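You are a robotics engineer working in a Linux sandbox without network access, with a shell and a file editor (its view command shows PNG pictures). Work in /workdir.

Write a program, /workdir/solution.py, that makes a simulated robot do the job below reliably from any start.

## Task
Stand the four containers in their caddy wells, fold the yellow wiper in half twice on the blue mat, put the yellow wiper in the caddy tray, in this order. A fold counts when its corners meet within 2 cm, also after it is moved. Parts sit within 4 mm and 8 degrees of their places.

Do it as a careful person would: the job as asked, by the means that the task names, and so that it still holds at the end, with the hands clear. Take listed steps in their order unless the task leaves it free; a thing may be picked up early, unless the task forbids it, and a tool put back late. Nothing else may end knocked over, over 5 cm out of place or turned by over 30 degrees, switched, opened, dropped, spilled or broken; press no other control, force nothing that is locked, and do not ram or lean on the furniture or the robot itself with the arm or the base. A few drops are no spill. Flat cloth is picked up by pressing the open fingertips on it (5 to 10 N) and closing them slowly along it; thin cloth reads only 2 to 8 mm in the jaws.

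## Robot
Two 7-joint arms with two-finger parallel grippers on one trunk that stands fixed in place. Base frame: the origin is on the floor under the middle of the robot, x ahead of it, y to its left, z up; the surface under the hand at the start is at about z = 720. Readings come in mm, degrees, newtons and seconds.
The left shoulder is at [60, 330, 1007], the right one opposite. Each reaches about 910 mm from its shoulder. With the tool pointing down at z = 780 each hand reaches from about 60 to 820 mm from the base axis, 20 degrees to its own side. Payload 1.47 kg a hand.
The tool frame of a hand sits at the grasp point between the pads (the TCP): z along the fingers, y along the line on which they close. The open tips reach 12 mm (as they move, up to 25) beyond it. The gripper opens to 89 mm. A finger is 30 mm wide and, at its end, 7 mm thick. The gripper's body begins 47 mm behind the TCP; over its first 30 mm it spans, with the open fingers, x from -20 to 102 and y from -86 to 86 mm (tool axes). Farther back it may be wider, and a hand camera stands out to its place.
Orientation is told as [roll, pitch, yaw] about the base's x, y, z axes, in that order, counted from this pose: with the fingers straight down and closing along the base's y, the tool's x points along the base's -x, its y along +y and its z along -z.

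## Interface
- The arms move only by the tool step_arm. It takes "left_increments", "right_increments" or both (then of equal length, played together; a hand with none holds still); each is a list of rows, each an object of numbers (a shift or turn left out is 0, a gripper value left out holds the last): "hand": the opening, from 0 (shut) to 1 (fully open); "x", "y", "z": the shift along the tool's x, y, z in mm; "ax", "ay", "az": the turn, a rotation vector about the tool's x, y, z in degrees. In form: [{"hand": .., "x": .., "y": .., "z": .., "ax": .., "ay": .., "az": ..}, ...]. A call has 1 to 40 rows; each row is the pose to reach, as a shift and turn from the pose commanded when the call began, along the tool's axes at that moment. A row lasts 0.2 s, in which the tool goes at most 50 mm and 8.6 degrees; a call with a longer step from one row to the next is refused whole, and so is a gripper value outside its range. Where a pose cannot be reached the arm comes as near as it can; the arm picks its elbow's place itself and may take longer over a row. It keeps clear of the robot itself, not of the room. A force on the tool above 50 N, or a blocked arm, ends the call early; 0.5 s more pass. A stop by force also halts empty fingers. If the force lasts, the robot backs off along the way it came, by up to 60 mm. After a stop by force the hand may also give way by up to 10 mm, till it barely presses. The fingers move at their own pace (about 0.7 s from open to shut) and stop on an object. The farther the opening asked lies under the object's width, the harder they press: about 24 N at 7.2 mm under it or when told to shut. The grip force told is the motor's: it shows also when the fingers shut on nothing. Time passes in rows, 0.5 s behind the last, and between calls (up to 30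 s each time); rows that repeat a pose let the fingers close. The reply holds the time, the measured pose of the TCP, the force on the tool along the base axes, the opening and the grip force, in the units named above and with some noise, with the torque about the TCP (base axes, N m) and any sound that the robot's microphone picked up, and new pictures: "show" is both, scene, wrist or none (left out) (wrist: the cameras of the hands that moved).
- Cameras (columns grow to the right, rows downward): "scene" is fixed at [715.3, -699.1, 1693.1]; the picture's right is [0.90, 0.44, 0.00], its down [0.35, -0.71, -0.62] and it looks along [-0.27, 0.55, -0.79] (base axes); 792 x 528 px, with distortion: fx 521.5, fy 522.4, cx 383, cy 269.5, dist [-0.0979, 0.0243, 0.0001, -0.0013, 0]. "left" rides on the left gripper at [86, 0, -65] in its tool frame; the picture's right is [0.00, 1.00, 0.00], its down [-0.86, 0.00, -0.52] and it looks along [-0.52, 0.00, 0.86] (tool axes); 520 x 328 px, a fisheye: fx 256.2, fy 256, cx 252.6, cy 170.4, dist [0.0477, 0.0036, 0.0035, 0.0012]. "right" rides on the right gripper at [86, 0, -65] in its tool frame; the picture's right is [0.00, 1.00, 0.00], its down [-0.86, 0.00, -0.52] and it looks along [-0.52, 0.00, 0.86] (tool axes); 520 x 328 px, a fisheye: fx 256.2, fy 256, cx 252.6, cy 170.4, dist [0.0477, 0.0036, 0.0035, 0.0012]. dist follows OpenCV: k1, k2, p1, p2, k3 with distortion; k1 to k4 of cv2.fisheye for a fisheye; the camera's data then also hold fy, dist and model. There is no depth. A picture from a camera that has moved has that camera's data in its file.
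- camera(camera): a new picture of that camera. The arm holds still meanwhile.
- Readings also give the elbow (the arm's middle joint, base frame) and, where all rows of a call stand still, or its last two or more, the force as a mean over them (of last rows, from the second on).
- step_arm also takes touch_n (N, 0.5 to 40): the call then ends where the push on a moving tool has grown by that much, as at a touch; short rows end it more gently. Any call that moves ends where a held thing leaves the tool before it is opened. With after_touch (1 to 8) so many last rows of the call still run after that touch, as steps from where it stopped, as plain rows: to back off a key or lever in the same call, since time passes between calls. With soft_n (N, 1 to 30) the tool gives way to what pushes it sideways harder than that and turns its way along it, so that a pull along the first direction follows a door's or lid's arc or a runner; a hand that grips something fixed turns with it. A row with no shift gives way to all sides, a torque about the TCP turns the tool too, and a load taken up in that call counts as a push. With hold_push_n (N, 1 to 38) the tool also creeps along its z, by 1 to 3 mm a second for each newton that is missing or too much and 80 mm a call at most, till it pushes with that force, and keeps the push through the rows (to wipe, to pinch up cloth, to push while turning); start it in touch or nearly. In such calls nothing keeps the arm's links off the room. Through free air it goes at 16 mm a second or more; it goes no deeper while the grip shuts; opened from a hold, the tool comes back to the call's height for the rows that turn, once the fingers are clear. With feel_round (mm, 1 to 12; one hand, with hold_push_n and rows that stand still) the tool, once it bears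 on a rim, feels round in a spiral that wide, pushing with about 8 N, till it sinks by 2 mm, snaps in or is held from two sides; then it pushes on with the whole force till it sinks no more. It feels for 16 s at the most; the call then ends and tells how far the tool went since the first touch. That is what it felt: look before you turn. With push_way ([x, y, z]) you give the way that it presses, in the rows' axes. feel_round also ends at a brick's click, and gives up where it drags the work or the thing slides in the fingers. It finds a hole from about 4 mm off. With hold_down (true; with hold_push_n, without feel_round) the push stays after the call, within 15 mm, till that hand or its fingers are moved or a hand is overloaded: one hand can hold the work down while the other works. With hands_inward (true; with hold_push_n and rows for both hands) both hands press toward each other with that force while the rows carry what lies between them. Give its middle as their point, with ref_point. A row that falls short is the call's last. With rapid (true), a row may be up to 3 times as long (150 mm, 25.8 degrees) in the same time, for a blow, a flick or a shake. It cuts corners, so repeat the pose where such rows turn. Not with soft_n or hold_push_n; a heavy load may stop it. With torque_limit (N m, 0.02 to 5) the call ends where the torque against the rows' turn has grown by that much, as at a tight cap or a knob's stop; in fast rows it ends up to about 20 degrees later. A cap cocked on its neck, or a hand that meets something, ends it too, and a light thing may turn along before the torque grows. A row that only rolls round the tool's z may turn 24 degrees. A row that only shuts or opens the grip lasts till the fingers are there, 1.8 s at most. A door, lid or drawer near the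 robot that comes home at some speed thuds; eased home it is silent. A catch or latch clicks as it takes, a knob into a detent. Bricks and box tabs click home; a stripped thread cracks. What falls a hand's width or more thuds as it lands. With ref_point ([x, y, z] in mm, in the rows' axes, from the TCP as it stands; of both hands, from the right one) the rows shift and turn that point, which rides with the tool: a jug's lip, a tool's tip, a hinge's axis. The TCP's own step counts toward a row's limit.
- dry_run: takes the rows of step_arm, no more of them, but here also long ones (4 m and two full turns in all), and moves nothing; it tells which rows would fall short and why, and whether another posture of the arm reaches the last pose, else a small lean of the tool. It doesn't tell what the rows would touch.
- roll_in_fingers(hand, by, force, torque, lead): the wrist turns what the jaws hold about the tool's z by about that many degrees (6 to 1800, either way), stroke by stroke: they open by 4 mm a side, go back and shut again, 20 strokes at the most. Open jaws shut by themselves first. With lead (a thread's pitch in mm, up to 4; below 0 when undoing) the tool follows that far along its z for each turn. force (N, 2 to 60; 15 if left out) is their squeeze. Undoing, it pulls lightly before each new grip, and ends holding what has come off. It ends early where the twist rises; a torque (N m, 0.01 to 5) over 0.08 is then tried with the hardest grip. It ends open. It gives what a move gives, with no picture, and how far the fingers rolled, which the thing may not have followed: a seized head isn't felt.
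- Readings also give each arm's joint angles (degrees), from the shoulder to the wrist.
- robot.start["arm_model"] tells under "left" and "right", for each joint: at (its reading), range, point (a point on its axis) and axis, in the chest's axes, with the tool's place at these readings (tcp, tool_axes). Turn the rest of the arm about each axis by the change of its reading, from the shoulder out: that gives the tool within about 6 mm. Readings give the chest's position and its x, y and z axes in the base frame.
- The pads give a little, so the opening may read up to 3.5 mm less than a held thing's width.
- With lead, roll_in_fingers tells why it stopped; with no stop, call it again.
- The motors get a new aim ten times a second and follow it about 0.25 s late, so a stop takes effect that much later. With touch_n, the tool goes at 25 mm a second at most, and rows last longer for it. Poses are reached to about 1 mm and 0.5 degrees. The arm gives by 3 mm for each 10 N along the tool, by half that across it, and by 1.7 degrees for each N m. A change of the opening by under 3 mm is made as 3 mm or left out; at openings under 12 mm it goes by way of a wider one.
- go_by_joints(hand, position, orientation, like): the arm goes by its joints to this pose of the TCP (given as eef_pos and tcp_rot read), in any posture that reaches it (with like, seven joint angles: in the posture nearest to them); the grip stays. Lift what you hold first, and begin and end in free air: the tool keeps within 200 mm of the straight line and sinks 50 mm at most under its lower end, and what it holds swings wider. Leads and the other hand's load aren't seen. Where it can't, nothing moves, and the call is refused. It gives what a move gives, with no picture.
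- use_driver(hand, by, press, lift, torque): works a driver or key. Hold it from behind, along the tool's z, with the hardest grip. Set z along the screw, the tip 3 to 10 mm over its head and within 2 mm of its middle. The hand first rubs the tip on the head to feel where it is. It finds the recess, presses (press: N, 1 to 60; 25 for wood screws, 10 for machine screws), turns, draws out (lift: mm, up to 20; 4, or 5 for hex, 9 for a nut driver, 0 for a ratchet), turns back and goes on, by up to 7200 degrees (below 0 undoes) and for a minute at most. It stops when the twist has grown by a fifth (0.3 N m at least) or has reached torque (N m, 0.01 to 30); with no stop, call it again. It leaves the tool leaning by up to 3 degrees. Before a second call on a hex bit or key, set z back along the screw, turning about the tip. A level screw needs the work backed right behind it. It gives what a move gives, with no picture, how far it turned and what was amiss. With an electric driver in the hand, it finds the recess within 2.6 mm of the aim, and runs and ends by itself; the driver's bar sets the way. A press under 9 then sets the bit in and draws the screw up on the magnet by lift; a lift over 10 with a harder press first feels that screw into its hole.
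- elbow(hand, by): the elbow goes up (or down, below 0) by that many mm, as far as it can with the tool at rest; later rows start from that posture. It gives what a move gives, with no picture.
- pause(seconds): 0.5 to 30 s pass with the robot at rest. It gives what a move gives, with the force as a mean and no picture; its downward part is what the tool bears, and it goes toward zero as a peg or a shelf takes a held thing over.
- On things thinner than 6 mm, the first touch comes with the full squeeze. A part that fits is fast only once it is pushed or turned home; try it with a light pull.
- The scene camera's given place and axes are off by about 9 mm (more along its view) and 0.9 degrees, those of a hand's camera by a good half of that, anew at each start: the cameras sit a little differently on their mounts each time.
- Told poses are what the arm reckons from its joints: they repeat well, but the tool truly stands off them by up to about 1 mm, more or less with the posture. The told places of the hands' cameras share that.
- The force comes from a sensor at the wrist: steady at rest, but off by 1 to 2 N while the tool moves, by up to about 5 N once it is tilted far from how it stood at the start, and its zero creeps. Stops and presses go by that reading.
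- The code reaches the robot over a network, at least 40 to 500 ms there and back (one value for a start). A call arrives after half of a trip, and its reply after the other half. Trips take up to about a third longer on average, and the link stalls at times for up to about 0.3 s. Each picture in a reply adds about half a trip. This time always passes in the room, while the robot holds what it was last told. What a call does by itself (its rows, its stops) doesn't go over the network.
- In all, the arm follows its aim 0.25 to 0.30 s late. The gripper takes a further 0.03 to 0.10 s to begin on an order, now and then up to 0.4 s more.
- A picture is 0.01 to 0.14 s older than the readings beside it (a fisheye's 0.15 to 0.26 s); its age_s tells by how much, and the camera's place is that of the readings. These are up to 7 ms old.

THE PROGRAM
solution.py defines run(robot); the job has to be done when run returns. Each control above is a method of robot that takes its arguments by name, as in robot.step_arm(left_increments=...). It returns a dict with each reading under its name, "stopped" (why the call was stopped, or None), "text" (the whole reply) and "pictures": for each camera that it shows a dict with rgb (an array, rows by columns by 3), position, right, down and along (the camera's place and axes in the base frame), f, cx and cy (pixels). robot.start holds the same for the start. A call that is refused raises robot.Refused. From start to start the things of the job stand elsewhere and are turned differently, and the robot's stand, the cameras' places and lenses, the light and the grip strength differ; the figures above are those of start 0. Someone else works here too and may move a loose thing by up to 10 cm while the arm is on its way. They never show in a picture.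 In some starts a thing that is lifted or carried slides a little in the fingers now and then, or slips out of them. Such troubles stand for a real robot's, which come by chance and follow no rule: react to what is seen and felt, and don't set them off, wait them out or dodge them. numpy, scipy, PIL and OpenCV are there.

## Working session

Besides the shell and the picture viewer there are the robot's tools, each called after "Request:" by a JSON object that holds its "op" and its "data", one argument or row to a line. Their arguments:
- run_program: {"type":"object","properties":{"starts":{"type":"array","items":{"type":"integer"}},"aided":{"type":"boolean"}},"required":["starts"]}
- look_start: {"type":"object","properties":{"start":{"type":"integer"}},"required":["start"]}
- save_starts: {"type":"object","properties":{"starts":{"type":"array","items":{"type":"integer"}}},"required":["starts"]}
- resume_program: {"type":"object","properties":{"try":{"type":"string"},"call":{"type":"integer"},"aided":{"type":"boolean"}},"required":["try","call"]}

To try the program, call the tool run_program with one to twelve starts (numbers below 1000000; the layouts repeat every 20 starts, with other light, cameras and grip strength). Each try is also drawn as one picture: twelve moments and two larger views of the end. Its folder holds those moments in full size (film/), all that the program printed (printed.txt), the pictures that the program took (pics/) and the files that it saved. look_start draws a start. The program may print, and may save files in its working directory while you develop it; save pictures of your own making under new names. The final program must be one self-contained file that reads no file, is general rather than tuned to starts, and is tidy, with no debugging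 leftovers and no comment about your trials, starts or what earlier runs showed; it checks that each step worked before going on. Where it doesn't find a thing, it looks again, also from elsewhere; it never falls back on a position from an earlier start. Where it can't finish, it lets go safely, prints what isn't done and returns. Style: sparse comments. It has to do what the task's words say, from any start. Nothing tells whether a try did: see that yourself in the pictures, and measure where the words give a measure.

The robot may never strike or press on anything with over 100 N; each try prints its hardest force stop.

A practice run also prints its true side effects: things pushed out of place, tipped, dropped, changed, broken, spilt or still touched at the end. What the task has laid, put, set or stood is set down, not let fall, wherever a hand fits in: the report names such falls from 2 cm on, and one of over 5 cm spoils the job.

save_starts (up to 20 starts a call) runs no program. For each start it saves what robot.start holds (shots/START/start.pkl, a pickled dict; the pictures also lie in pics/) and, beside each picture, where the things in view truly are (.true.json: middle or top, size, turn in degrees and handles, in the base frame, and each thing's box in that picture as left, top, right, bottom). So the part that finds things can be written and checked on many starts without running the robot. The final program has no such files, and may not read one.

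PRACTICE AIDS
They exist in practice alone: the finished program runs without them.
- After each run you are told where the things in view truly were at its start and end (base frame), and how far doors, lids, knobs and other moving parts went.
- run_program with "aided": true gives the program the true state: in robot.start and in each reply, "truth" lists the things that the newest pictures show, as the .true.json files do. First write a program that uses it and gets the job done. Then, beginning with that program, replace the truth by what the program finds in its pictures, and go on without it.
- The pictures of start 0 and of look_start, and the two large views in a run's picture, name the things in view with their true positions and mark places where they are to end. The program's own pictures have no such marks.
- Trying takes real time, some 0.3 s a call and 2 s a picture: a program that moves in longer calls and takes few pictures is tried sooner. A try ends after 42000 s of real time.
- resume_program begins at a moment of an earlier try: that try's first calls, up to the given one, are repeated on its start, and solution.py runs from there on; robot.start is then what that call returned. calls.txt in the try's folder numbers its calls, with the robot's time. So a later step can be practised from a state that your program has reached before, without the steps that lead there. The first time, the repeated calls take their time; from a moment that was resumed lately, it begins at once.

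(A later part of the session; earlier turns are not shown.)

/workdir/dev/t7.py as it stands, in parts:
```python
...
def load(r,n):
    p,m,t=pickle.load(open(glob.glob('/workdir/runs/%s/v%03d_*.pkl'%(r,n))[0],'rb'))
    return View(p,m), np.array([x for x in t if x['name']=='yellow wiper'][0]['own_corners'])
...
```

```bash
cd /workdir; cat runs/137_start20/log.txt | cut -c1-220 | head -150; ls runs/137_start20 | head -30
```

```text
survey {'left': array([ 2.1,  2.9,  2.8, -0. , -0.6, -0.1]), 'right': array([ 1.8, -3.5,  5.5,  0.2,  0.4, -0. ])} 479.53 [ 420.1 -290.3    0. ]
  see lens fluid vial [563.9 187. ] 0.92 ('v6', [-0.1, -0.0])
  see swab canister [595.9 253.6] 0.94 ('v6', [-0.1, -0.4])
  see duster can [476.3 355.6] 0.74 ('v6', [0.3, -0.4])
  see rinse bottle [640.6 404.7] 0.93 ('v6', [-0.4, -0.3])
STAND lens fluid vial 19.50
  see swab canister [596.4 252.4] 0.80 ('v7', [0.4, -1.6])
  see duster can [479.5 351.8] 0.93 ('v7', [3.5, -4.2])
  over lens fluid vial [564.  185.5] 0.83 ('v7', [0.0, -1.5])
  near lens fluid vial [564.6 185.6] 0.88 ('v8', [0.6, -1.4]) yaw 210.00 gap 28.27
  grip left 22.80 21.8 [ 0.2  0.  -0.2]
  route [[565.0, 185.0, 819.0, 210.0, 0.0, 0.0], [597.0, 108.0, 819.0, 225.0, 0.0, 0.0], [630.0, 30.0, 819.0, 240.0, 0.0, 0.0]]
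  sag 10
  set True 11.10 [-0.2 -0.1 -0.2]
  over lens fluid vial [629.1  29.2] 0.87 ('v11', [-0.9, 0.2])
  near lens fluid vial [629.4  29.6] 0.95 ('v12', [-0.6, 0.6]) yaw 310.00 gap 26.96
  grip right 22.80 22.7 [0.  0.2 0.4]
  route [[630.0, 29.0, 867.0, 310.0, 0.0, 0.0], [595.0, -121.0, 867.0, 290.0, 0.0, 0.0], [560.0, -270.0, 867.0, 270.0, 0.0, 0.0]]
  sag 0
  sag 0
  caddy [ 0.1 -0.6 -0.1] 0.63
  down True [ 0.5  1.2 -0.4 -0.1  0.   0. ] [-0.3  0.   0.5]
STAND swab canister 80.80
  see duster can [480.7 352.3] 0.83 ('v17', [4.7, -3.7])
  see rinse bottle [641.6 404.6] 1.00 ('v17', [0.6, -0.4])
  over swab canister [596.6 253.1] 0.94 ('v17', [0.6, -0.9])
  near swab canister [597.  252.8] 0.96 ('v18', [1.0, -1.2]) yaw 180.00 gap 37.81
  grip left 32.30 16.7 [ 0.   0.4 -0.3]
  route [[598.0, 253.0, 824.0, 180.0, 0.0, 0.0], [614.0, 134.0, 824.0, 150.0, 0.0, 0.0], [630.0, 15.0, 824.0, 120.0, 0.0, 0.0]]
  sag 0
  set True -0.70 [ 0.1 -0.1  0.3]
  over swab canister [629.   15.7] 0.96 ('v21', [0.0, -0.3])
  near swab canister [629.  16.] 1.00 ('v22', [0.0, -0.0]) yaw 240.00 gap 22.93
  grip right 32.10 18.4 [0.  0.5 0. ]
  route [[629.0, 15.0, 872.0, 240.0, 0.0, 0.0], [600.0, -305.0, 872.0, 270.0, 0.0, 0.0], [560.0, -386.0, 872.0, 270.0, 0.0, 0.0]]
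  sag 0
TROUBLE the swab canister slipped [ 379.8  549.7 1021.3  179.9    0.2    0.1] [ 559.6 -385.3  872.9  270.2    0.1    0.2] 130.10
  SHORT stopped in row 1 (right hand): the held thing left the tool; the commanded pose is now the measured one [[380, 550, 1021, 180, 0, 0], [560, -386, 872, 270, 0, 0]] t 130.70
  seated? swab canister [-3.9  7.3] 0.23
  lying? swab canister [ 547.5 -577. ] 86.00 1.00 ('v26', [-5.5, -89.0])
STAND duster can 140.50
  see rinse bottle [531.  359.5] 0.13 ('v27', [-110.0, -45.5])
  over duster can [477.4 354.9] 0.85 ('v27', [1.4, -1.1])
  near duster can [478.2 354.9] 0.85 ('v28', [2.2, -1.1]) yaw 180.00 gap 61.96
  grip left 40.50 22.0 [-0.4  0.3  0.3]
  route [[478.0, 354.0, 830.0, 180.0, 0.0, 0.0], [464.0, 289.0, 830.0, 180.0, 0.0, 0.0], [450.0, 225.0, 830.0, 180.0, 0.0, 0.0]]
  sag 19
TROUBLE the duster can slipped [477.8 353.9 830.3 179.9  -0.1   0. ] [ 379.8 -480.  1019.9  180.     0.1    0.1] 157.40
  seated? duster can [-16. -16.] 0.00
  lying? duster can [527.5 378.9] 217.00 0.13 ('v32', [52.5, 23.9])
  see duster can [475.8 355. ] 0.71 ('v32', [0.8, 0.0])
STAND duster can 167.40
  see rinse bottle [639.9 405.1] 0.83 ('v33', [-1.1, 0.1])
  over duster can [475.1 353.5] 0.76 ('v33', [0.1, -1.5])
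  near duster can [475.5 352.9] 0.79 ('v34', [0.5, -2.1]) yaw 120.00 gap 83.99
  grip left 40.70 23.3 [0.2 0.2 0. ]
  route [[476.0, 353.0, 830.0, 120.0, 0.0, 0.0], [463.0, 289.0, 830.0, 120.0, 0.0, 0.0], [450.0, 225.0, 830.0, 120.0, 0.0, 0.0]]
  sag 0
  set True -0.10 [-0.5  0.2 -0.5]
  over duster can [450.  227.8] 0.90 ('v37', [1.0, -0.2])
  near duster can [450.5 228.1] 0.93 ('v38', [1.5, 0.1]) yaw 210.00 gap 63.37
  grip right 40.70 22.5 [0.5 0.6 0. ]
  route [[450.0, 228.0, 878.0, 210.0, 0.0, 0.0], [510.0, -289.0, 878.0, 210.0, 0.0, 0.0], [560.0, -326.0, 878.0, 270.0, 0.0, 0.0]]
  sag 0
  SHORT stopped in row 17 (right hand): the held thing left the tool; the commanded pose is now the measured one [[379, 549, 1019, 180, 0, 0], [510, -289, 880, 210, 0, 0]] t 212.90
TROUBLE a move ended early (stopped in row 17 (right hand): the held thing left the tool; the comm [ 379.4  548.6 1019.3  180.1    0.3    0. ] [ 510.5 -288.9  880.   210.1    0.     0.2] 212.90
  seated? duster can [-16. -16.] 0.00
  seated? duster can [-16. -16.] 0.00
  seated? duster can [-16. -16.] 0.00
  seated? duster can [-16.6  17.7] 0.38
  lying? duster can [ 438.5 -286. ] 229.00 1.00 ('v45', [0.5, 0.0])
STAND rinse bottle 240.10
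  over rinse bottle [641.7 405.7] 0.97 ('v46', [0.7, 0.7])
  near rinse bottle [641.7 406. ] 0.99 ('v47', [0.7, 1.0]) yaw 320.00 gap 27.41
  grip left 48.90 17.3 [-0.3  0.2 -0.5]
  route [[641.0, 406.0, 834.0, 320.0, 0.0, 0.0], [538.0, 315.0, 834.0, 310.0, 0.0, 0.0], [435.0, 225.0, 834.0, 300.0, 0.0, 0.0]]
  sag 0
  set True 0.40 [ 0.1  0.2 -2.5]
  over rinse bottle [435.6 224.6] 0.98 ('v50', [-0.4, -0.4])
  near rinse bottle [435.9 225. ] 0.98 ('v51', [-0.1, 0.0]) yaw 270.00 gap 89.67
  grip right 49.10 17.0 [0.3 0.3 0.1]
  route [[436.0, 225.0, 882.0, 270.0, 0.0, 0.0], [498.0, 8.0, 882.0, 270.0, 0.0, 0.0], [560.0, -209.0, 882.0, 270.0, 0.0, 0.0]]
  sag 1
  sag 0
  caddy [-0.2  0.3 -0. ] 0.34
  down True [ 0.3 -0.2  1.3  0.2  0.1 -0.1] [ 0.2  0.4 -1.4]
STAND swab canister 303.30
  lying? swab canister [ 553.5 -488. ] 266.00 1.00 ('v56', [0.5, 0.0])
  lying? swab canister [ 542.5 -576. ] 82.00 0.99 ('v57', [-10.5, -88.0])
  lying? swab canister [ 530.5 -589. ] 70.00 0.99 ('v58', [-22.5, -101.0])
TROUBLE the swab canister cannot be taken where it lies [ 379.7  549.6 1019.9  180.2    0.1   -0.2] [ 542.4 -575.8  898.9   81.7    0.     0.2] 321.90
  seated? swab canister [-7.5  1.6] 0.23
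  seated? swab canister [-16. -16.] 0.00
  seated? swab canister [-16. -16.] 0.00
  seated? swab canister [-16. -16.] 0.00
  seated? swab canister [-16. -16.] 0.00
  seated? swab canister [-3.8  7.2] 0.23
  lying? swab canister [ 553.5 -487. ] 266.00 1.00 ('v65', [0.5, 1.0])
STAND swab canister 351.10
  lying? swab canister [ 546.5 -577. ] 86.00 1.00 ('v66', [-6.5, -89.0])
  lying? swab canister [ 553.5 -488. ] 266.00 1.00 ('v67', [0.5, 0.0])
  lying? swab canister [ 543.5 -576. ] 83.00 1.00 ('v68', [-9.5, -88.0])
TROUBLE the swab canister cannot be taken where it lies [ 379.3  549.3 1020.4  180.2   -0.1   -0.1] [ 553.1 -488.2  900.4  266.2   -0.1    0. ] 366.00
  seated? swab canister [-7.4  3. ] 0.24
  seated? swab canister [-16. -16.] 0.00
  seated? swab canister [-16. -16.] 0.00
  seated? swab canister [-16. -16.] 0.00
  seated? swab canister [-16. -16.] 0.00
  seated? swab canister [-4.1  7. ] 0.23
  lying? swab canister [ 543.5 -575. ] 82.00 1.00 ('v75', [-9.5, -87.0])
STAND swab canister 399.10
  lying? swab canister [ 539.5 -591. ] 79.00 0.99 ('v76', [-13.5, -103.0])
  lying? swab canister [ 538.5 -592. ] 78.00 1.00 ('v77', [-14.5, -104.0])
TROUBLE the swab canister is not in the fingers [ 380.   550.  1019.8  180.3   -0.1    0.2] [ 543.4 -571.4  750.9   78.1   45.2    0.3] 415.40
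  seated? swab canister [-21.5  14.5] 0.24
  seated? swab canister [-16. -16.] 0.00
  seated? swab canister [-16. -16.] 0.00
  seated? swab canister [-16. -16.] 0.00
  seated? swab canister [-16. -16.] 0.00
  seated? swab canister [-6.9  4.4] 0.24
  seated? swab canister [-16. -16.] 0.00
  seated? swab canister [-16. -16.] 0.00
  seated? swab canister [-16. -16.] 0.00
  seated? swab canister [-16. -16.] 0.00
  seated? swab canister [-4.   7.4] 0.23
  lying? swab canister [ 553.5 -487. ] 266.00 1.00 ('v89', [0.5, 1.0])
STAND duster can 474.50
  lying? duster can [ 440.5 -285. ] 227.00 0.97 ('v90', [2.5, 1.0])
  lying? duster can [ 411.5 -510. ] 91.00 1.00 ('v91', [0.5, -2.0])
  SHORT stopped in row 5 (right hand): the held thing left the tool; the commanded pose is now the measured one [[380, 550, 1019, 180, 0, 0], [412, -500, 823, 91, -34, 0]] t 525.30
TROUBLE a move ended early (stopped in row 5 (right hand): the held thing left the tool; the comma [ 379.8  549.8 1019.3  180.     0.     0.2] [ 412.  -499.5  823.    91.1  -34.1    0.1] 525.30
  seated? duster can [-16.9 -10.1] 0.46
  lying? duster can [ 409.5 -452. ] 95.00 0.99 ('v93', [-2.5, 1.0])
STAND duster can 535.40
  lying? duster can [ 412.5 -448. ] 90.00 1.00 ('v94', [0.5, 5.0])
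  lying? duster can [ 418.5 -514. ] 90.00 1.00 ('v95', [-0.5, -2.0])
  over duster can [ 419.1 -493.9] 0.94 ('v96', [1.1, -0.9])
  near duster can [ 419.5 -493.9] 0.94 ('v97', [1.5, -0.9]) yaw 160.00 gap 100.00
  grip right 40.50 22.2 [0.3 0.3 0.7]
  route [[419.0, -494.0, 878.0, 160.0, 0.0, 0.0], [489.0, -410.0, 878.0, 215.0, 0.0, 0.0], [560.0, -326.0, 878.0, 270.0, 0.0, 0.0]]
  sag 34
TROUBLE the duster can slipped [ 379.8  549.9 1019.3  180.     0.     0.2] [ 419.2 -494.1  877.6  159.9    0.     0. ] 597.90
  seated? duster can [-19.7  11.8] 0.47
  seated? duster can [-19.1  -1. ] 0.33
  seated? duster can [-16. -16.] 0.00
  seated? duster can [-16. -16.] 0.00
  seated? duster can [-16. -16.] 0.00
  seated? duster can [-17.3 -10.1] 0.46
  see duster can [ 418.5 -494.6] 0.83 ('v106', [0.5, -0.6])
STAND duster can 634.80
bench.pkl
calls.txt
film
film.png
log.txt
pics
printed.txt
solution.py
v001_left.pkl
v002_right.pkl
v003_left.pkl
v004_right.pkl
v005_left.pkl
v006_right.pkl
v007_left.pkl
v008_left.pkl
v009_left.pkl
v010_left.pkl
v011_right.pkl
v012_right.pkl
v013_right.pkl
v014_right.pkl
v015_right.pkl
v016_right.pkl
v017_left.pkl
v018_left.pkl
v019_left.pkl
v020_left.pkl
v021_right.pkl
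v022_right.pkl
```

```bash
cd /workdir; python3 dev/sum.py 137; cat dev/sum.py
```

```text
== 20: !(the swab canister slipped ) <stopped in row 1 (right hand): the held thing left the tool; the commanded pose is now the measured on> !(the duster can slipped ) <stopped in row 17 (right hand): the held thing left the tool; the commanded pose is now the measured o> !(a move ended early (stopped in row 17 (right hand): the held) !(the swab canister cannot be taken where it lies ) !(the swab canister cannot be taken where it lies ) !(the swab canister is not in the fingers ) <stopped in row 5 (right hand): the held thing left the tool; the commanded pose is now the measured on> !(a move ended early (stopped in row 5 (right hand): the held ) !(the duster can slipped ) !(the swab canister is not in the fingers ) !(the swab canister cannot be taken where it lies ) !(the swab canister is not in the fingers ) !(the swab canister cannot be taken where it lies ) !(the swab canister cannot be taken where it lies ) seated 3 t872 near274
 RESULT False 875.60
== 21: seated 4 t179 near224
 | r q0.0 c2:52 w2.4 | l q1.3 c0:1 w2.4 g277 | r q1.2 c1:2 w2.4 g250 | l q1.3 c2:2 w2.4 g249 | m288/268/228 w2.4,3.6 | m293/292/291 FLAT t398
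 w2.4,2.4 strip flaw 3.7 [[-151,-4,1],[-144,-1,13],[150,2,7],[145,3,1]] 4.50 w6.0,3.9 pinched v47 [[-112,72,1],[-100,75,13],[119,74,7],[114,76,1]]
  P [148.5 149.5] stagger 8.50 heel 8.84 d 133.99 true ([[1,-2,1,-1],[3,-8,1,4],[5,15,1,3]],17)
  M v50 fan 12.78 curl 12.15 true ([[1,-2,1,-1],[3,-8,1,4],[5,15,1,3]],17)
  M v52 fan 14.47 curl 11.27 true ([[1,-1,1,-1],[3,-8,2,4],[4,14,1,3]],17)
  M v54 fan 14.60 curl 11.40 true ([[1,-1,1,-1],[3,-8,2,4],[4,14,1,3]],17) REDO 512.90
 | l q0.0 c1:78 w3.6 | r q1.0 c3:122 w2.7 g197 | l q0.8 c1:71 w6.0 g249 | l q0.1 c1:53 w7.5 w4.5 g238 | r q0.0 c3:110 w3.6 g247 | l q0.2 c1:37 w3.3 g245 | r q0.7 c3:3 w1.5 w0.0 w5.7 g203 | !(a pleat does not come out 877.90) | r q0.0 c0:95 w8.1 w6.3 w3.9 | !(the wiper cannot be taken where it lies 951.20) | l q0.0 c1:84 w3.3 | r q1.2 c3:1 w2.4 g273 | l q1.3 c2:0 w2.7 g237 | RESULT timeup
== 22: seated 4 t232 near325
 | r q0.0 c3:39 w2.3 | l q1.2 c0:3 w2.3 g231 | m290/289/286 FLAT t318
 w2.3,2.3 strip flaw 2.2 [[149,0,1],[147,-1,5],[-147,1,3],[-149,0,1]] 7 w5.6,4.3 pinched v51 [[117,74,1],[114,74,4],[-114,77,3],[-115,76,1]]
  P [149.5 147. ] stagger 5.50 heel 3.81 d 134.91 true ([[1,-1,0,1],[0,-2,0,2],[3,1,7,4]],7)
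  M v54 fan 4.64 curl 4.21 true ([[1,-1,0,1],[0,-2,0,2],[3,1,7,4]],7)
  P [150. 147.] stagger 5.50 heel 3.81 d 134.85 true ([[1,-1,0,1],[0,-2,0,2],[3,1,7,4]],7) w4.3
  P [147. 145.] stagger 5.50 heel 4.27 d 109.08 true ([[2,0,-2,1],[0,-2,-2,4],[7,5,11,8]],7)
  M v58 fan 5.77 curl 3.47 true ([[2,0,-2,1],[0,-2,-2,4],[7,5,11,8]],7) PASSED 1 REDO 448.90
 | r q0.0 c3:84 w7.6 w12.5 w12.9 | l q1.3 c1:2 w2.6 g276 | r q0.9 c3:3 w2.0 g269 | l q1.3 c3:3 w2.3 g265 | m287/269/261 w2.3,6.3 | m291/292/292 FLAT t682
 w2.3,2.3 strip flaw 3.1 [[149,0,1],[-149,1,1],[-147,2,6],[147,-3,3]] 4.50 w4.0,4.0 pinched v69 [[111,80,1],[-117,74,1],[-116,74,6],[110,77,3]]
  P [154.  148.5] stagger 5.50 heel 3.72 d 133.05 true ([[-2,1,4,-3],[-6,18,-5,-7],[5,1,10,4]],26)
  M v72 fan 25.60 curl 9.54 true ([[-2,1,4,-3],[-6,18,-5,-7],[5,1,10,4]],26) REDO 772.30
 | l q0.0 c1:72 w5.9 w7.6 w6.9 | r q1.3 c0:3 w2.3 g265 | l q0.5 c2:58 w8.2 w7.3 w5.0 g251 | m284/255/151 w6.9,5.3 | m285/292/292 FLAT t1031
 w2.3,2.3 strip flaw 3.8 [[-146,2,8],[143,-2,14],[150,0,4],[-147,0,4]] 7 <stopped in row 7 (left hand): the held thing left the tool; the commanded pose is now the measured one> w11.9,4.3 <stopped in row 1 (right hand): the held thing left the tool; the commanded pose is now the measured on> w7.6,2.6 w11.9,3.6 pinched v82 [[-115,71,8],[101,63,15],[115,64,4],[-113,71,4]]
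  P [179.  155.5] stagger 0 heel 108.01 d 137.97 true ([[14,-4,-10,0],[-36,-45,27,54],[4,1,1,5]],99) REDO 1144.00
 | RESULT timeup
== 23: <stopped in row 10 (right hand): the held thing left the tool; the commanded pose is now the measured o> !(a move ended early (stopped in row 10 (right hand): the held) !(the lens fluid vial is not where it was seen ) seated 4 t337 near273
 | l q0.0 c0:45 w6.4 w7.6 w6.7 | r q0.1 c2:5 w5.9 w5.9 g246 | l q1.2 c3:1 w2.0 g258 | r q0.9 c1:2 w2.5 g389 | l q1.3 c0:1 w2.5 g245 | m291/286/280 FLAT t616
 w2.5,2.5 strip flaw 4.3 [[147,2,1],[-150,-3,1],[-145,0,1],[148,1,11]] 4.50 w12.0,3.6 w12.9,4.5 w9.5,3.6 pinched v64 [[107,85,1],[-107,79,1],[-99,81,1],[108,83,10]]
  P [152.5 150. ] stagger 9.00 heel 9.77 d 131.76 true ([[0,1,-2,1],[-1,13,-10,-2],[3,1,1,1]],23)
  M v67 fan 29.27 curl 3.55 true ([[0,1,-2,1],[-1,13,-10,-2],[3,1,1,1]],23) REDO 745.10
 | l q0.0 c2:66 w8.4 w9.5 w8.4 | !(the wiper cannot be taken where it lies 810.90) | l q0.0 c1:49 w5.9 w7.6 w8.4 | !(the wiper cannot be taken where it lies 893.60) | l q0.0 c3:92 w6.4 w6.4 w3.6 | r q1.2 c1:2 w2.5 g256 | l q0.9 c0:2 w4.5 g245 | RESULT timeup
== 24: seated 4 t233 near274
 | l q0.0 c0:38 w6.4 w8.0 w4.8 | r q1.3 c2:2 w2.6 g272 | l q0.4 c1:7 w8.0 w2.6 g266 | l q1.3 c1:1 w2.6 g244 | m288/288/284 FLAT t472
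 w2.6,2.6 strip flaw 5.7 [[150,3,1],[145,-11,1],[-151,1,6],[-144,7,5]] 7 w7.7,7.0 pinched v54 [[117,66,1],[114,53,1],[-114,74,5],[-105,77,4]]
  P [153.5 150. ] stagger 6.00 heel 4.03 d 133.19 true ([[-3,-3,4,1],[1,6,5,-12],[1,2,8,5]],18)
  M v57 fan 17.84 curl 5.12 true ([[-3,-3,4,1],[1,6,5,-12],[1,2,8,5]],18) REDO 559.90
 | l q0.0 c3:74 w1.9 w4.8 w10.9 | r q1.3 c1:2 w2.6 g349 | l q1.3 c0:1 w2.9 g248 | m291/278/266 w3.8,8.3 | m290/292/292 FLAT t761
 w2.9,2.9 strip flaw 3.3 [[149,0,2],[-144,1,1],[-150,-2,1],[145,1,2]] 4.50 w7.7,6.1 pinched v65 [[117,76,2],[-107,77,2],[-114,75,1],[113,77,2]]
  P [151.5 149. ] stagger 7.50 heel 10.75 d 134.99 true ([[1,-2,2,-1],[0,-8,3,4],[2,5,4,2]],12)
  M v68 fan 14.95 curl 3.76 true ([[1,-2,2,-1],[0,-8,3,4],[2,5,4,2]],12)
  P [151.5 149.5] stagger 8.50 heel 10.61 d 135.01 true ([[1,-2,2,-1],[0,-8,3,4],[2,5,4,2]],12) w4.5
  P [147.  143.5] stagger 4.00 heel 7.48 d 118.97 true ([[1,-2,2,0],[-2,-3,2,2],[6,11,8,7]],7)
  M v72 fan 6.67 curl 5.73 true ([[1,-2,2,0],[-2,-3,2,2],[6,11,8,7]],7) PASSED 2 REDO 911.40
 | r q0.0 c3:84 w4.8 w6.4 w3.2 | l q1.3 c3:127 w2.6 g251 | r q1.2 c2:2 w3.2 g297 | l q0.3 c0:36 w5.1 w5.1 w6.1 g258 | RESULT timeup
== 25: !(the duster can slipped ) seated 4 t254 near274
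 | r q0.0 c3:89 w6.4 w3.5 | l q0.9 c1:1 w2.6 g300 | r q1.2 c2:1 w3.5 g252 | m290/287/283 FLAT t414
 w2.6,2.6 strip flaw 2.9 [[151,0,3],[144,2,1],[-152,-2,10],[-144,0,7]] 4.50 w7.0,3.5 pinched v57 [[119,75,3],[114,77,1],[-114,73,11],[-107,75,7]]
  P [149.5 146.5] stagger 4.50 heel 3.83 d 134.86 true ([[2,2,-2,-2],[-1,2,5,-5],[1,5,16,10]],17)
  M v60 fan 7.75 curl 11.99 true ([[2,2,-2,-2],[-1,2,5,-5],[1,5,16,10]],17)
  M v62 fan 8.67 curl 10.59 true ([[1,1,0,-2],[-1,1,5,-6],[1,5,13,9]],13)
  M v64 fan 13.46 curl 10.06 true ([[1,1,-1,-2],[-1,2,5,-6],[1,5,13,9]],14) REDO 542.60
 | l q0.0 c3:75 w2.6 | r q1.3 c1:2 w2.6 g320 | l q1.3 c0:2 w2.6 g244 | m291/278/267 w3.5,2.6 | m292/293/293 FLAT t715
 w2.6,2.6 strip flaw 4.4 [[150,2,5],[-146,1,2],[-150,-4,1],[146,1,1]] 7 w8.0,6.4 <stopped in row 1 (left hand): the held thing left the tool; the commanded pose is now the measured one> w10.2,4.5 <stopped in row 1 (right hand): the held thing left the tool; the commanded pose is now the measured on> w10.9,5.8 pinched v73 [[119,69,5],[-103,77,3],[-109,72,1],[118,70,1]]
  P [162.5 146.5] stagger 4.50 heel 7.54 d 135.00 true ([[-8,2,3,3],[-1,-30,11,19],[1,1,1,1]],49) REDO 829.10
 | l q0.0 c3:69 w3.8 | r q0.8 c3:3 w1.3 w3.5 g240 | l q0.4 c2:86 w1.9 w5.8 w7.0 g258 | l q0.6 c2:5 w3.2 g240 | r q1.2 c0:67 w4.8 w3.2 g276 | RESULT timeup
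== 27: seated 4 t248 near274
 | r q0.0 c2:66 w2.3 | l q1.3 c0:94 w2.7 g216 | r q1.3 c2:3 w6.7 w5.7 w5.7 g278 | r q0.8 c2:5 w2.7 g299 | l q0.5 c0:2 w3.1 g229 | r q0.6 c3:55 w3.1 g251 | l q0.9 c0:47 w2.3 g275 | !(a pleat does not come out 642.70) | l q0.0 c3:60 w6.7 w4.4 | !(the wiper cannot be taken where it lies 710.60) | l q0.0 c2:72 w3.6 | r q1.2 c3:2 w2.3 g281 | l q0.2 c1:46 w3.1 g348 | l q1.3 c0:30 w2.7 g215 | r q1.3 c1:33 w3.1 g252 | l q1.2 c2:1 w2.7 g213 | r q1.3 c3:2 w2.3 g245 | !(a pleat does not come out 1054.60) | r q0.0 c3:122 w2.7 | RESULT timeup
== 28: seated 4 t288 near224
 | l q0.0 c3:27 w7.6 w3.1 | r q1.3 c1:2 w2.9 g265 | l q1.3 c0:2 w2.4 g261 | m290/283/281 FLAT t464
 w2.4,2.4 strip flaw 1.9 [[150,0,1],[-149,0,1],[-147,0,3],[146,0,4]] 7 w6.0,3.6 pinched v56 [[115,74,1],[-111,74,1],[-110,75,3],[109,75,4]]
  P [151.5 147. ] stagger 4.50 heel 5.90 d 131.64 true ([[-1,3,3,-4],[7,4,1,-12],[1,1,2,1]],19)
  M v59 fan 7.56 curl 1.74 true ([[-1,3,3,-4],[7,4,1,-12],[1,1,2,1]],19)
  P [150.5 147. ] stagger 4.50 heel 5.18 d 131.61 true ([[-1,3,3,-4],[7,4,1,-12],[1,1,2,1]],19) w5.5
  P [145. 141.] stagger 3.50 heel 5.18 d 120.02 true ([[2,1,-4,0],[6,5,-5,-7],[6,8,9,5]],13)
  M v63 fan 13.98 curl 3.15 true ([[2,1,-4,0],[6,5,-5,-7],[6,8,9,5]],13) PASSED 1 REDO 610.80
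 | r q0.0 c2:81 w1.9 w1.9 w7.2 | !(the wiper cannot be taken where it lies 682.60) | l q0.0 c3:116 w2.4 | r q1.3 c1:3 w2.4 g268 | l q1.3 c2:2 w2.4 g246 | m290/264/243 w2.4,7.6 | m293/289/287 FLAT t879
 w2.4,2.4 strip flaw 1.7 [[-151,-2,1],[-145,2,6],[151,-1,6],[144,1,1]] 4.50 w4.3,3.6 pinched v75 [[-117,72,1],[-107,74,7],[120,73,5],[114,74,1]]
  P [155.5 147.5] stagger 5.50 heel 4.74 d 136.95 true ([[5,-2,0,-2],[15,-5,-6,-4],[2,15,1,3]],25)
  M v78 fan 22.16 curl 10.95 true ([[5,-2,0,-2],[15,-5,-6,-4],[2,15,1,3]],25) REDO 970.10
 | RESULT timeup
== 31: seated 4 t164 near224
 | l q0.0 c0:34 w7.7 w6.8 w8.8 | r q0.6 c2:2 w2.7 g225 | l q1.3 c1:0 w2.4 g239 | r q0.5 c2:75 w7.1 w9.2 w3.2 g231 | l q1.3 c0:2 w2.7 g317 | r q1.1 c1:3 w2.4 g249 | m284/273/162 w2.4,2.7 | m289/290/292 FLAT t508
 w2.4,2.4 strip flaw 4.0 [[144,-3,20],[-142,2,2],[-148,-2,1],[146,3,2]] 4.50 w4.4,4.4 pinched v49 [[113,67,20],[-102,79,3],[-112,76,1],[117,73,2]]
  P [149.5 147.5] stagger 2.50 heel 6.72 d 134.67 true ([[2,-4,2,1],[-2,-5,4,3],[1,7,3,2]],12)
  M v52 fan 9.51 curl 10.09 true ([[2,-4,2,1],[-2,-5,4,3],[1,7,3,2]],12)
  M v54 fan 15.55 curl 5.47 true ([[2,-3,1,0],[-1,-8,5,4],[1,6,3,2]],14)
  P [149.5 148. ] stagger 4.00 heel 4.72 d 133.76 true ([[2,-3,1,0],[-1,-8,5,4],[1,6,3,2]],14) w5.3
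  P [147.  142.5] stagger 2.50 heel 5.19 d 120.87 true ([[2,-5,2,1],[-1,-5,4,3],[5,12,8,6]],12)
  M v58 fan 9.64 curl 7.62 true ([[2,-5,2,1],[-1,-5,4,3],[5,12,8,6]],12) PASSED 1 REDO 655.30
 | r q0.0 c2:81 w9.5 w10.4 w8.3 | l q0.6 c0:58 w6.5 g193 | r q0.5 c2:81 w5.6 w6.8 g209 | l q0.5 c0:0 w3.2 g192 | r q0.5 c1:23 w5.6 w2.7 g225 | l q1.0 c3:1 w2.4 g246 | r q0.5 c0:100 w6.8 w4.8 w6.0 g232 | !(a pleat does not come out 1033.20) | l q0.0 c0:112 w7.7 w6.5 w4.4 | RESULT timeup
== 33: seated 4 t256 near424
 | l q0.0 c0:17 w5.7 w12.8 w12.0 !(a move ended early (out of reach) 301.30) | l q0.0 c1:28 w2.7 | !(the wiper cannot be taken where it lies 354.90) | l q0.0 c1:46 w4.4 <stopped in row 10 (left hand): the held thing left the tool; the commanded pose is now the measured on> !(a move ended early (stopped in row 10 (left hand): the held ) | l q0.0 c1:77 w8.8 w3.6 | !(the wiper cannot be taken where it lies 489.20) | l q0.0 c0:21 w3.1 | r q0.0 c2:44 w3.1 g247 | l q1.3 c0:3 w2.3 g275 | m290/286/243 w4.0,4.0 | m286/291/290 FLAT t690
 w2.3,2.3 strip flaw 4.1 [[151,1,7],[140,2,1],[-152,-3,1],[-140,1,7]] 4.50 w10.7,3.6 <stopped in row 1 (left hand): the held thing left the tool; the commanded pose is now the measured one> w10.7,4.4 w10.7,4.0 pinched v63 [[121,76,5],[114,75,1],[-111,75,1],[-102,77,5]]
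  P [152.5 149. ] stagger 10.50 heel 16.44 d 135.60 true ([[3,-4,3,-2],[-4,13,11,-20],[1,2,3,9]],34)
  M v66 fan 33.27 curl 5.30 true ([[3,-4,3,-2],[-4,13,11,-20],[1,2,3,9]],34) REDO 830.40
 | l q0.0 c1:54 w7.6 w4.8 w6.1 | !(the wiper cannot be taken where it lies 907.90) | l q0.0 c0:32 w6.3 w3.1 | r q1.3 c2:2 w2.3 g319 | l q0.7 c1:5 w0.0 w3.1 g237 | RESULT timeup
== 37: <stopped in row 5 (left hand): the held thing left the tool; the commanded pose is now the measured one> !(a move ended early (stopped in row 5 (left hand): the held t) seated 4 t283 near325
 | r q0.0 c0:11 w8.3 w6.8 w10.0 | l q0.6 c3:59 w5.3 w3.6 g261 | r q1.3 c1:1 w2.4 g265 | l q1.1 c0:4 w4.1 g237 | r q1.3 c3:1 w2.0 g244 | l q1.3 c2:2 w3.6 g246 | r q1.3 c1:3 w3.6 g240 | m288/247/283 w4.4,4.1 | m289/290/291 FLAT t699
 w2.4,2.4 strip flaw 4.4 [[-150,-4,4],[-145,2,1],[150,0,9],[145,2,1]] 4.50 w8.0,3.6 <stopped in row 1 (right hand): the held thing left the tool; the commanded pose is now the measured on> w5.3,3.6 pinched v70 [[-114,73,3],[-103,78,1],[117,72,9],[117,71,1]]
  P [150.5 148. ] stagger 4.50 heel 8.75 d 134.94 true ([[1,-2,0,1],[6,-8,-1,3],[10,4,1,5]],16)
  M v73 fan 17.09 curl 7.90 true ([[1,-2,0,1],[6,-8,-1,3],[10,4,1,5]],16) REDO 814.40
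 | l q0.0 c1:81 w5.3 w10.4 w11.2 | r q1.1 c0:1 w8.0 w8.3 g255 | m288/285/301 FLAT t956
 w3.2,2.4 strip flaw 20.4 [[-142,3,1],[124,-108,18],[155,53,1],[-137,52,4]] !(the first fold is uneven 1003.70) | RESULT timeup
== 38: seated 4 t182 near224
 | r q0.0 c0:31 w7.3 w3.3 | !(the wiper cannot be taken where it lies 242.30) | r q0.0 c1:64 w6.3 w3.6 | l q0.8 c3:4 w4.3 g252 | r q0.9 c1:99 w7.3 w7.3 g225 | r q1.2 c2:45 w3.3 g273 | l q1.3 c1:0 w2.3 g260 | r q1.3 c0:1 w2.3 g218 | l q1.1 c3:2 w2.3 g241 | !(a pleat does not come out 605.50) | l q0.0 c3:100 w6.3 w7.3 w9.6 | r q0.6 c1:9 w2.3 g250 | l q0.5 c0:9 w6.9 w5.6 w4.3 g211 | r q0.6 c1:13 w2.3 g208 | l q0.7 c0:47 w4.3 g231 | r q0.2 c1:8 w2.6 g242 | r q0.2 c1:4 w2.3 g242 | !(a pleat does not come out 1017.90) | l q0.0 c0:92 w3.3 | !(the wiper cannot be taken where it lies 1077.90) | RESULT timeup
import sys,glob,re
for d in sorted(glob.glob('/workdir/runs/%s_start*'%sys.argv[1]),key=lambda d:int(d.split('start')[-1])):
    s=d.split('start')[-1]
    if len(sys.argv)>2 and s not in sys.argv[2:]: continue
    L=open(d+'/log.txt').read().split('\n'); out='== %s:'%s; cloth=False
    for l in L:
        w=l.split()
        if not w: continue
        if w[0]=='CLOTH': cloth=True; out+=' seated %s t%s near%d\n'%(w[1],w[2][:-3],float(w[3])-205)
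        elif w[0]=='TROUBLE': out+=' !(%s)'%' '.join(w[1:])[:60].split('[')[0]
        elif w[0] in('CRASH','RESULT','REDO','PASSED'): out+=' '+l[:200]+('\n' if w[0]=='REDO' else '')
        elif w[0]=='SHORT': out+=' <%s>'%l[8:110]
        elif not cloth: continue
        elif w[0]=='ROUND': out+=' |'
        elif w[0]=='HOLD': m=re.search(r'(\S+) span .* true (.*)',l); t=re.findall(r'\d+',m[2]); out+=' %s q%s c%s'%(w[1][0],m[1][:3],'%s:%s'%tuple(t[:2]) if t else '')
        elif w[0]=='press': out+=' w'+','.join(re.findall(r'\(([\d.-]+),',l))
        elif w[0]=='stretch': out+=' g'+w[1][:-3]
        elif w[0]=='midline?': out+=' m'+'/'.join('%d'%float(x) for x in re.findall(r'[\d.]+',l)[:3])
        elif w[0]=='FLAT': out+=' FLAT t%s\n'%w[1][:-3]
        elif w[0] in('LOCAL','VARIANT'): out+=' '+' '.join(w[1:])
        elif w[0]=='PACKET': out+='\n  P'+l.split('size')[1].replace(' ','',0).replace(', ',',').replace('diagonal','d')
        elif w[0]=='MEASURE': out+='\n  M '+' '.join(w[1:]).replace(', ',',')
    print(out)
```

```bash
cd /workdir; cat dev/vm.py; python3 dev/vm.py 137_start20:26,56,57,58; tail -30 runs/137_start20/log.txt | cut -c1-200; cat runs/137_start20/printed.txt | tail
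```

```text
import sys,glob,pickle,cv2,numpy as np
# vm.py run:n,n run:n ...
ims=[]
for a in sys.argv[1:]:
    r,ns=a.split(':')
    run=sorted(glob.glob('/workdir/runs/'+r+('' if 'start' in r else '_*')))[0]
    for n in ns.split(','):
        f=glob.glob(run+'/v%03d_*.pkl'%int(n))
        if not f: continue
        f=f[0]
        im=cv2.resize(pickle.load(open(f,'rb'))[0]['rgb'][...,::-1],(390,246),interpolation=cv2.INTER_AREA)
        cv2.putText(im,r+' '+f.split('/')[-1][:-4],(3,14),0,.5,(0,0,255),1); ims.append(im)
c=min(4,len(ims))
while len(ims)%c: ims.append(ims[0]*0)
cv2.imwrite('/workdir/dev/m.png',np.vstack([np.hstack(ims[i:i+c]) for i in range(0,len(ims),c)]))
  lying? swab canister [ 550.5 -576. ] 89.00 1.00 ('v133', [-2.5, -88.0])
  lying? swab canister [ 542.5 -592. ] 82.00 0.99 ('v134', [-10.5, -104.0])
  lying? swab canister [ 542.5 -593. ] 82.00 0.99 ('v135', [-10.5, -105.0])
TROUBLE the swab canister is not in the fingers [ 380.6  550.3 1019.6  180.     0.    -0.2] [ 545.2 -571.2  751.    82.    45.2    0. ] 790.00
  seated? swab canister [-4.5  7.8] 0.23
  lying? swab canister [ 537.5 -572. ] 75.00 1.00 ('v137', [-15.5, -84.0])
STAND swab canister 801.40
  lying? swab canister [ 553.5 -488. ] 266.00 0.99 ('v138', [0.5, 0.0])
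  lying? swab canister [ 543.5 -576. ] 83.00 1.00 ('v139', [-9.5, -88.0])
  lying? swab canister [ 553.5 -488. ] 266.00 0.99 ('v140', [0.5, 0.0])
TROUBLE the swab canister cannot be taken where it lies [ 380.6  550.2 1019.7  179.9    0.    -0.2] [ 544.5 -575.7  900.1   83.1    0.1    0.2] 819.90
  seated? swab canister [-8.5  0.4] 0.23
  seated? swab canister [-16. -16.] 0.00
  seated? swab canister [-16. -16.] 0.00
  seated? swab canister [-16. -16.] 0.00
  seated? swab canister [-16. -16.] 0.00
  seated? swab canister [-4.6  7.7] 0.23
  lying? swab canister [ 553.5 -487. ] 266.00 1.00 ('v147', [0.5, 1.0])
STAND swab canister 852.50
  lying? swab canister [ 546.5 -577. ] 86.00 1.00 ('v148', [-6.5, -89.0])
  lying? swab canister [ 553.5 -488. ] 266.00 0.99 ('v149', [0.5, 0.0])
  lying? swab canister [ 542.5 -576. ] 81.00 1.00 ('v150', [-10.5, -88.0])
TROUBLE the swab canister cannot be taken where it lies [ 379.6  549.6 1020.1  180.2    0.    -0.1] [ 553.3 -488.   898.8  266.1   -0.1    0.2] 867.60
  caddy [-0.6  0.1  0.1] 0.67
  seated? duster can [-0.2  0.1] 0.93
  seated? rinse bottle [ 1.9 -0.3] 0.99
  seated? lens fluid vial [0.3 1.1] 0.98
CLOTH 3 872.00 479.53 [ 420.1 -290.3    0. ]
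RESULT False 875.60
wall 818.69
Not done: the swab canister does not stand in its well; the wiper does not lie folded in the tray.
```

View /workdir/dev/m.png

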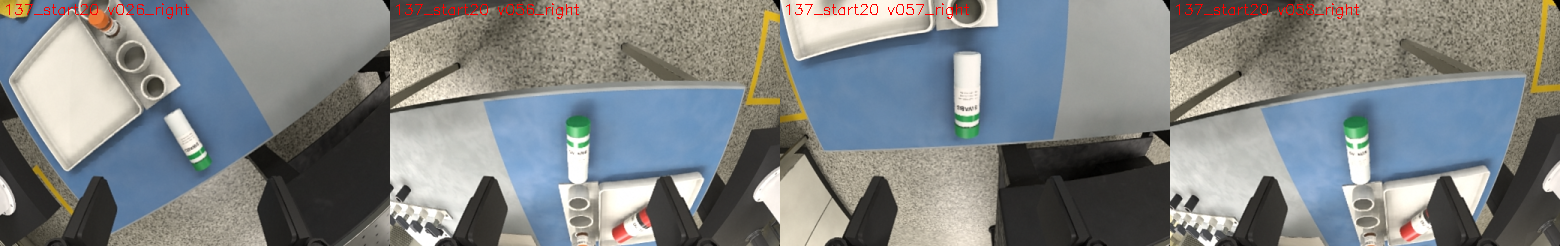

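```bash
cd /workdir; cat dev/cm.py; python3 dev/cm.py 300 137_start27; python3 - <<'E'
import json,glob
for s in (0,2,13,14):
    f=sorted(glob.glob(f'/workdir/shots/{s}/pics/*scene.true.json'))[0]
    d=json.load(open(f))
    for t in (d if isinstance(d,list) else d.get('things',d)):
        if 'mat' in t['name'] or 'caddy' in t['name']: print(s,{k:v for k,v in t.items() if k!='box'})
E
```

```text
import sys,glob,cv2,numpy as np
# cm.py size pattern [pattern..] : one row of cloth top views per run folder
S=int(sys.argv[1]); rows=[]
for pat in sys.argv[2:]:
    pat,_,sl=pat.partition('@')
    for d in sorted(glob.glob('/workdir/runs/'+pat+('' if 'start' in pat else '_*'))):
        f=sorted(glob.glob(d+'/c*.png'))
        if sl: f=eval('f['+sl+']')
        ims=[cv2.resize(cv2.imread(x),(S,S),interpolation=cv2.INTER_AREA) for x in f]
        n=1560//S
        for i in range(0,len(ims),n):
            r=np.hstack((ims[i:i+n]+[ims[0]*0]*n)[:n]); cv2.putText(r,d.split('start')[-1],(3,S-5),0,.5,(255,0,255),2); rows.append(r)
im=np.vstack(rows); w=np.flatnonzero(im.any((0,2))).max()+1
cv2.imwrite('/workdir/dev/m.png',im[:,:w])
0 {'name': 'blue mat', 'top': [480.0, 20.0, 720.0], 'size': [1190.0, 410.0], 'yaw': -90.0}
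0 {'name': 'caddy tray', 'top': [420.0, -290.0, 724.0], 'size': [224.0, 196.0], 'yaw': -90.0}
0 {'name': 'wipe-down caddy', 'centre': [456.0, -290.0, 737.0], 'size': [234.0, 278.0, 34.0], 'yaw': -90.0, 'tilt': 0, 'foot_top_z': [720.0, 754.0]}
2 {'name': 'blue mat', 'top': [530.0, -130.0, 720.0], 'size': [1190.0, 410.0], 'yaw': -90.0}
2 {'name': 'caddy tray', 'top': [470.0, -440.0, 724.0], 'size': [224.0, 196.0], 'yaw': -90.0}
2 {'name': 'wipe-down caddy', 'centre': [506.0, -440.0, 737.0], 'size': [234.0, 278.0, 34.0], 'yaw': -90.0, 'tilt': 0, 'foot_top_z': [720.0, 754.0]}
13 {'name': 'blue mat', 'top': [630.0, -30.0, 720.0], 'size': [1190.0, 410.0], 'yaw': -90.0}
13 {'name': 'caddy tray', 'top': [570.0, -340.0, 724.0], 'size': [224.0, 196.0], 'yaw': -90.0}
13 {'name': 'wipe-down caddy', 'centre': [606.0, -340.0, 737.0], 'size': [234.0, 278.0, 34.0], 'yaw': -90.0, 'tilt': 0, 'foot_top_z': [720.0, 754.0]}
14 {'name': 'blue mat', 'top': [430.0, 70.0, 720.0], 'size': [1190.0, 410.0], 'yaw': -90.0}
14 {'name': 'caddy tray', 'top': [370.0, -240.0, 724.0], 'size': [224.0, 196.0], 'yaw': -90.0}
14 {'name': 'wipe-down caddy', 'centre': [406.0, -240.0, 737.0], 'size': [234.0, 278.0, 34.0], 'yaw': -90.0, 'tilt': 0, 'foot_top_z': [720.0, 754.0]}
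```

View /workdir/dev/m.png

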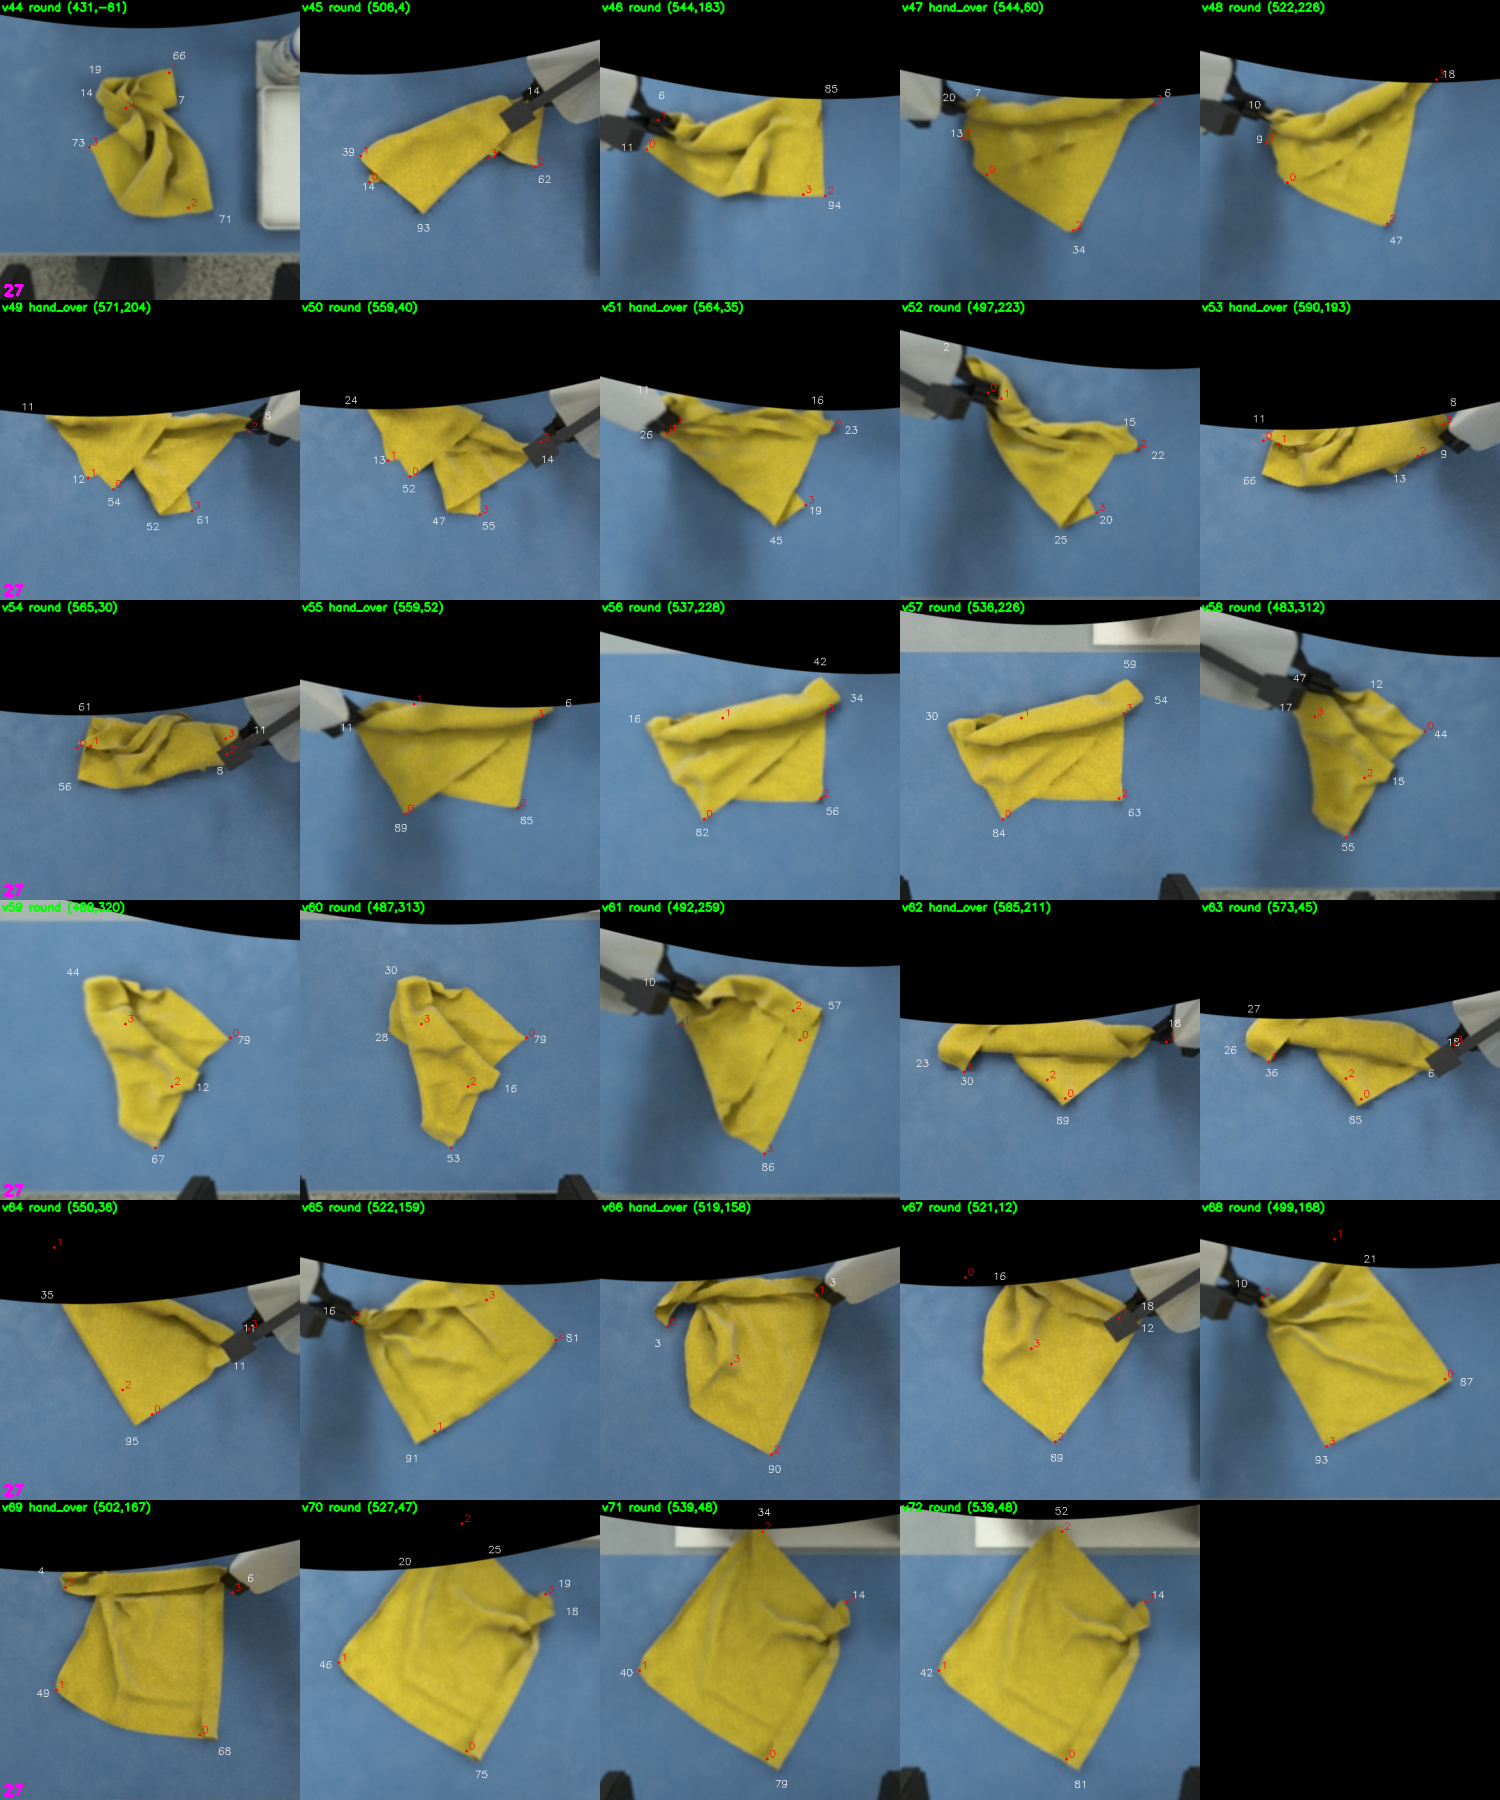

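```bash
cd /workdir; grep -l "rapid" runs/*/solution.py | sed 's/_start.*//' | sort -u | tr '\n' ' '; ls dev; python3 dev/cm.py 260 137_start38
```

```text
runs/024 runs/108 L.py
cm.py
cu.py
dbg.py
e1.py
e10.py
e11.py
e12.py
e13.py
e14.py
e2.py
e3.py
e4.py
e5.py
e6.py
e7.py
e8.py
e9.py
edit.py
edit116.py
edit127.py
edit130.py
geo.py
jw.py
lib0.py
m.png
m1.py
m2.py
m3.py
m4.py
m5.py
m6.py
m7.py
m8.py
m9.py
mock.py
mont.py
p4_old.py
p4_v2.py
pick.py
pm.py
s1.py
sheet.py
sheet_left_0.png
sheet_left_10.png
sheet_right_0.png
sheet_right_10.png
sheet_scene_0.png
sheet_scene_12.png
sheet_scene_16.png
sheet_scene_4.png
sheet_scene_8.png
sm.py
src_112
src_115
src_116
src_123
src_127
sum.py
t1.py
t10.py
t2.py
t3.py
t4.py
t5.py
t6.py
t7.py
t8.py
t9.py
t_sag.py
tf.py
tp.py
tr.py
vb.py
vm.py
x1.py
x2.py
zm.py
```

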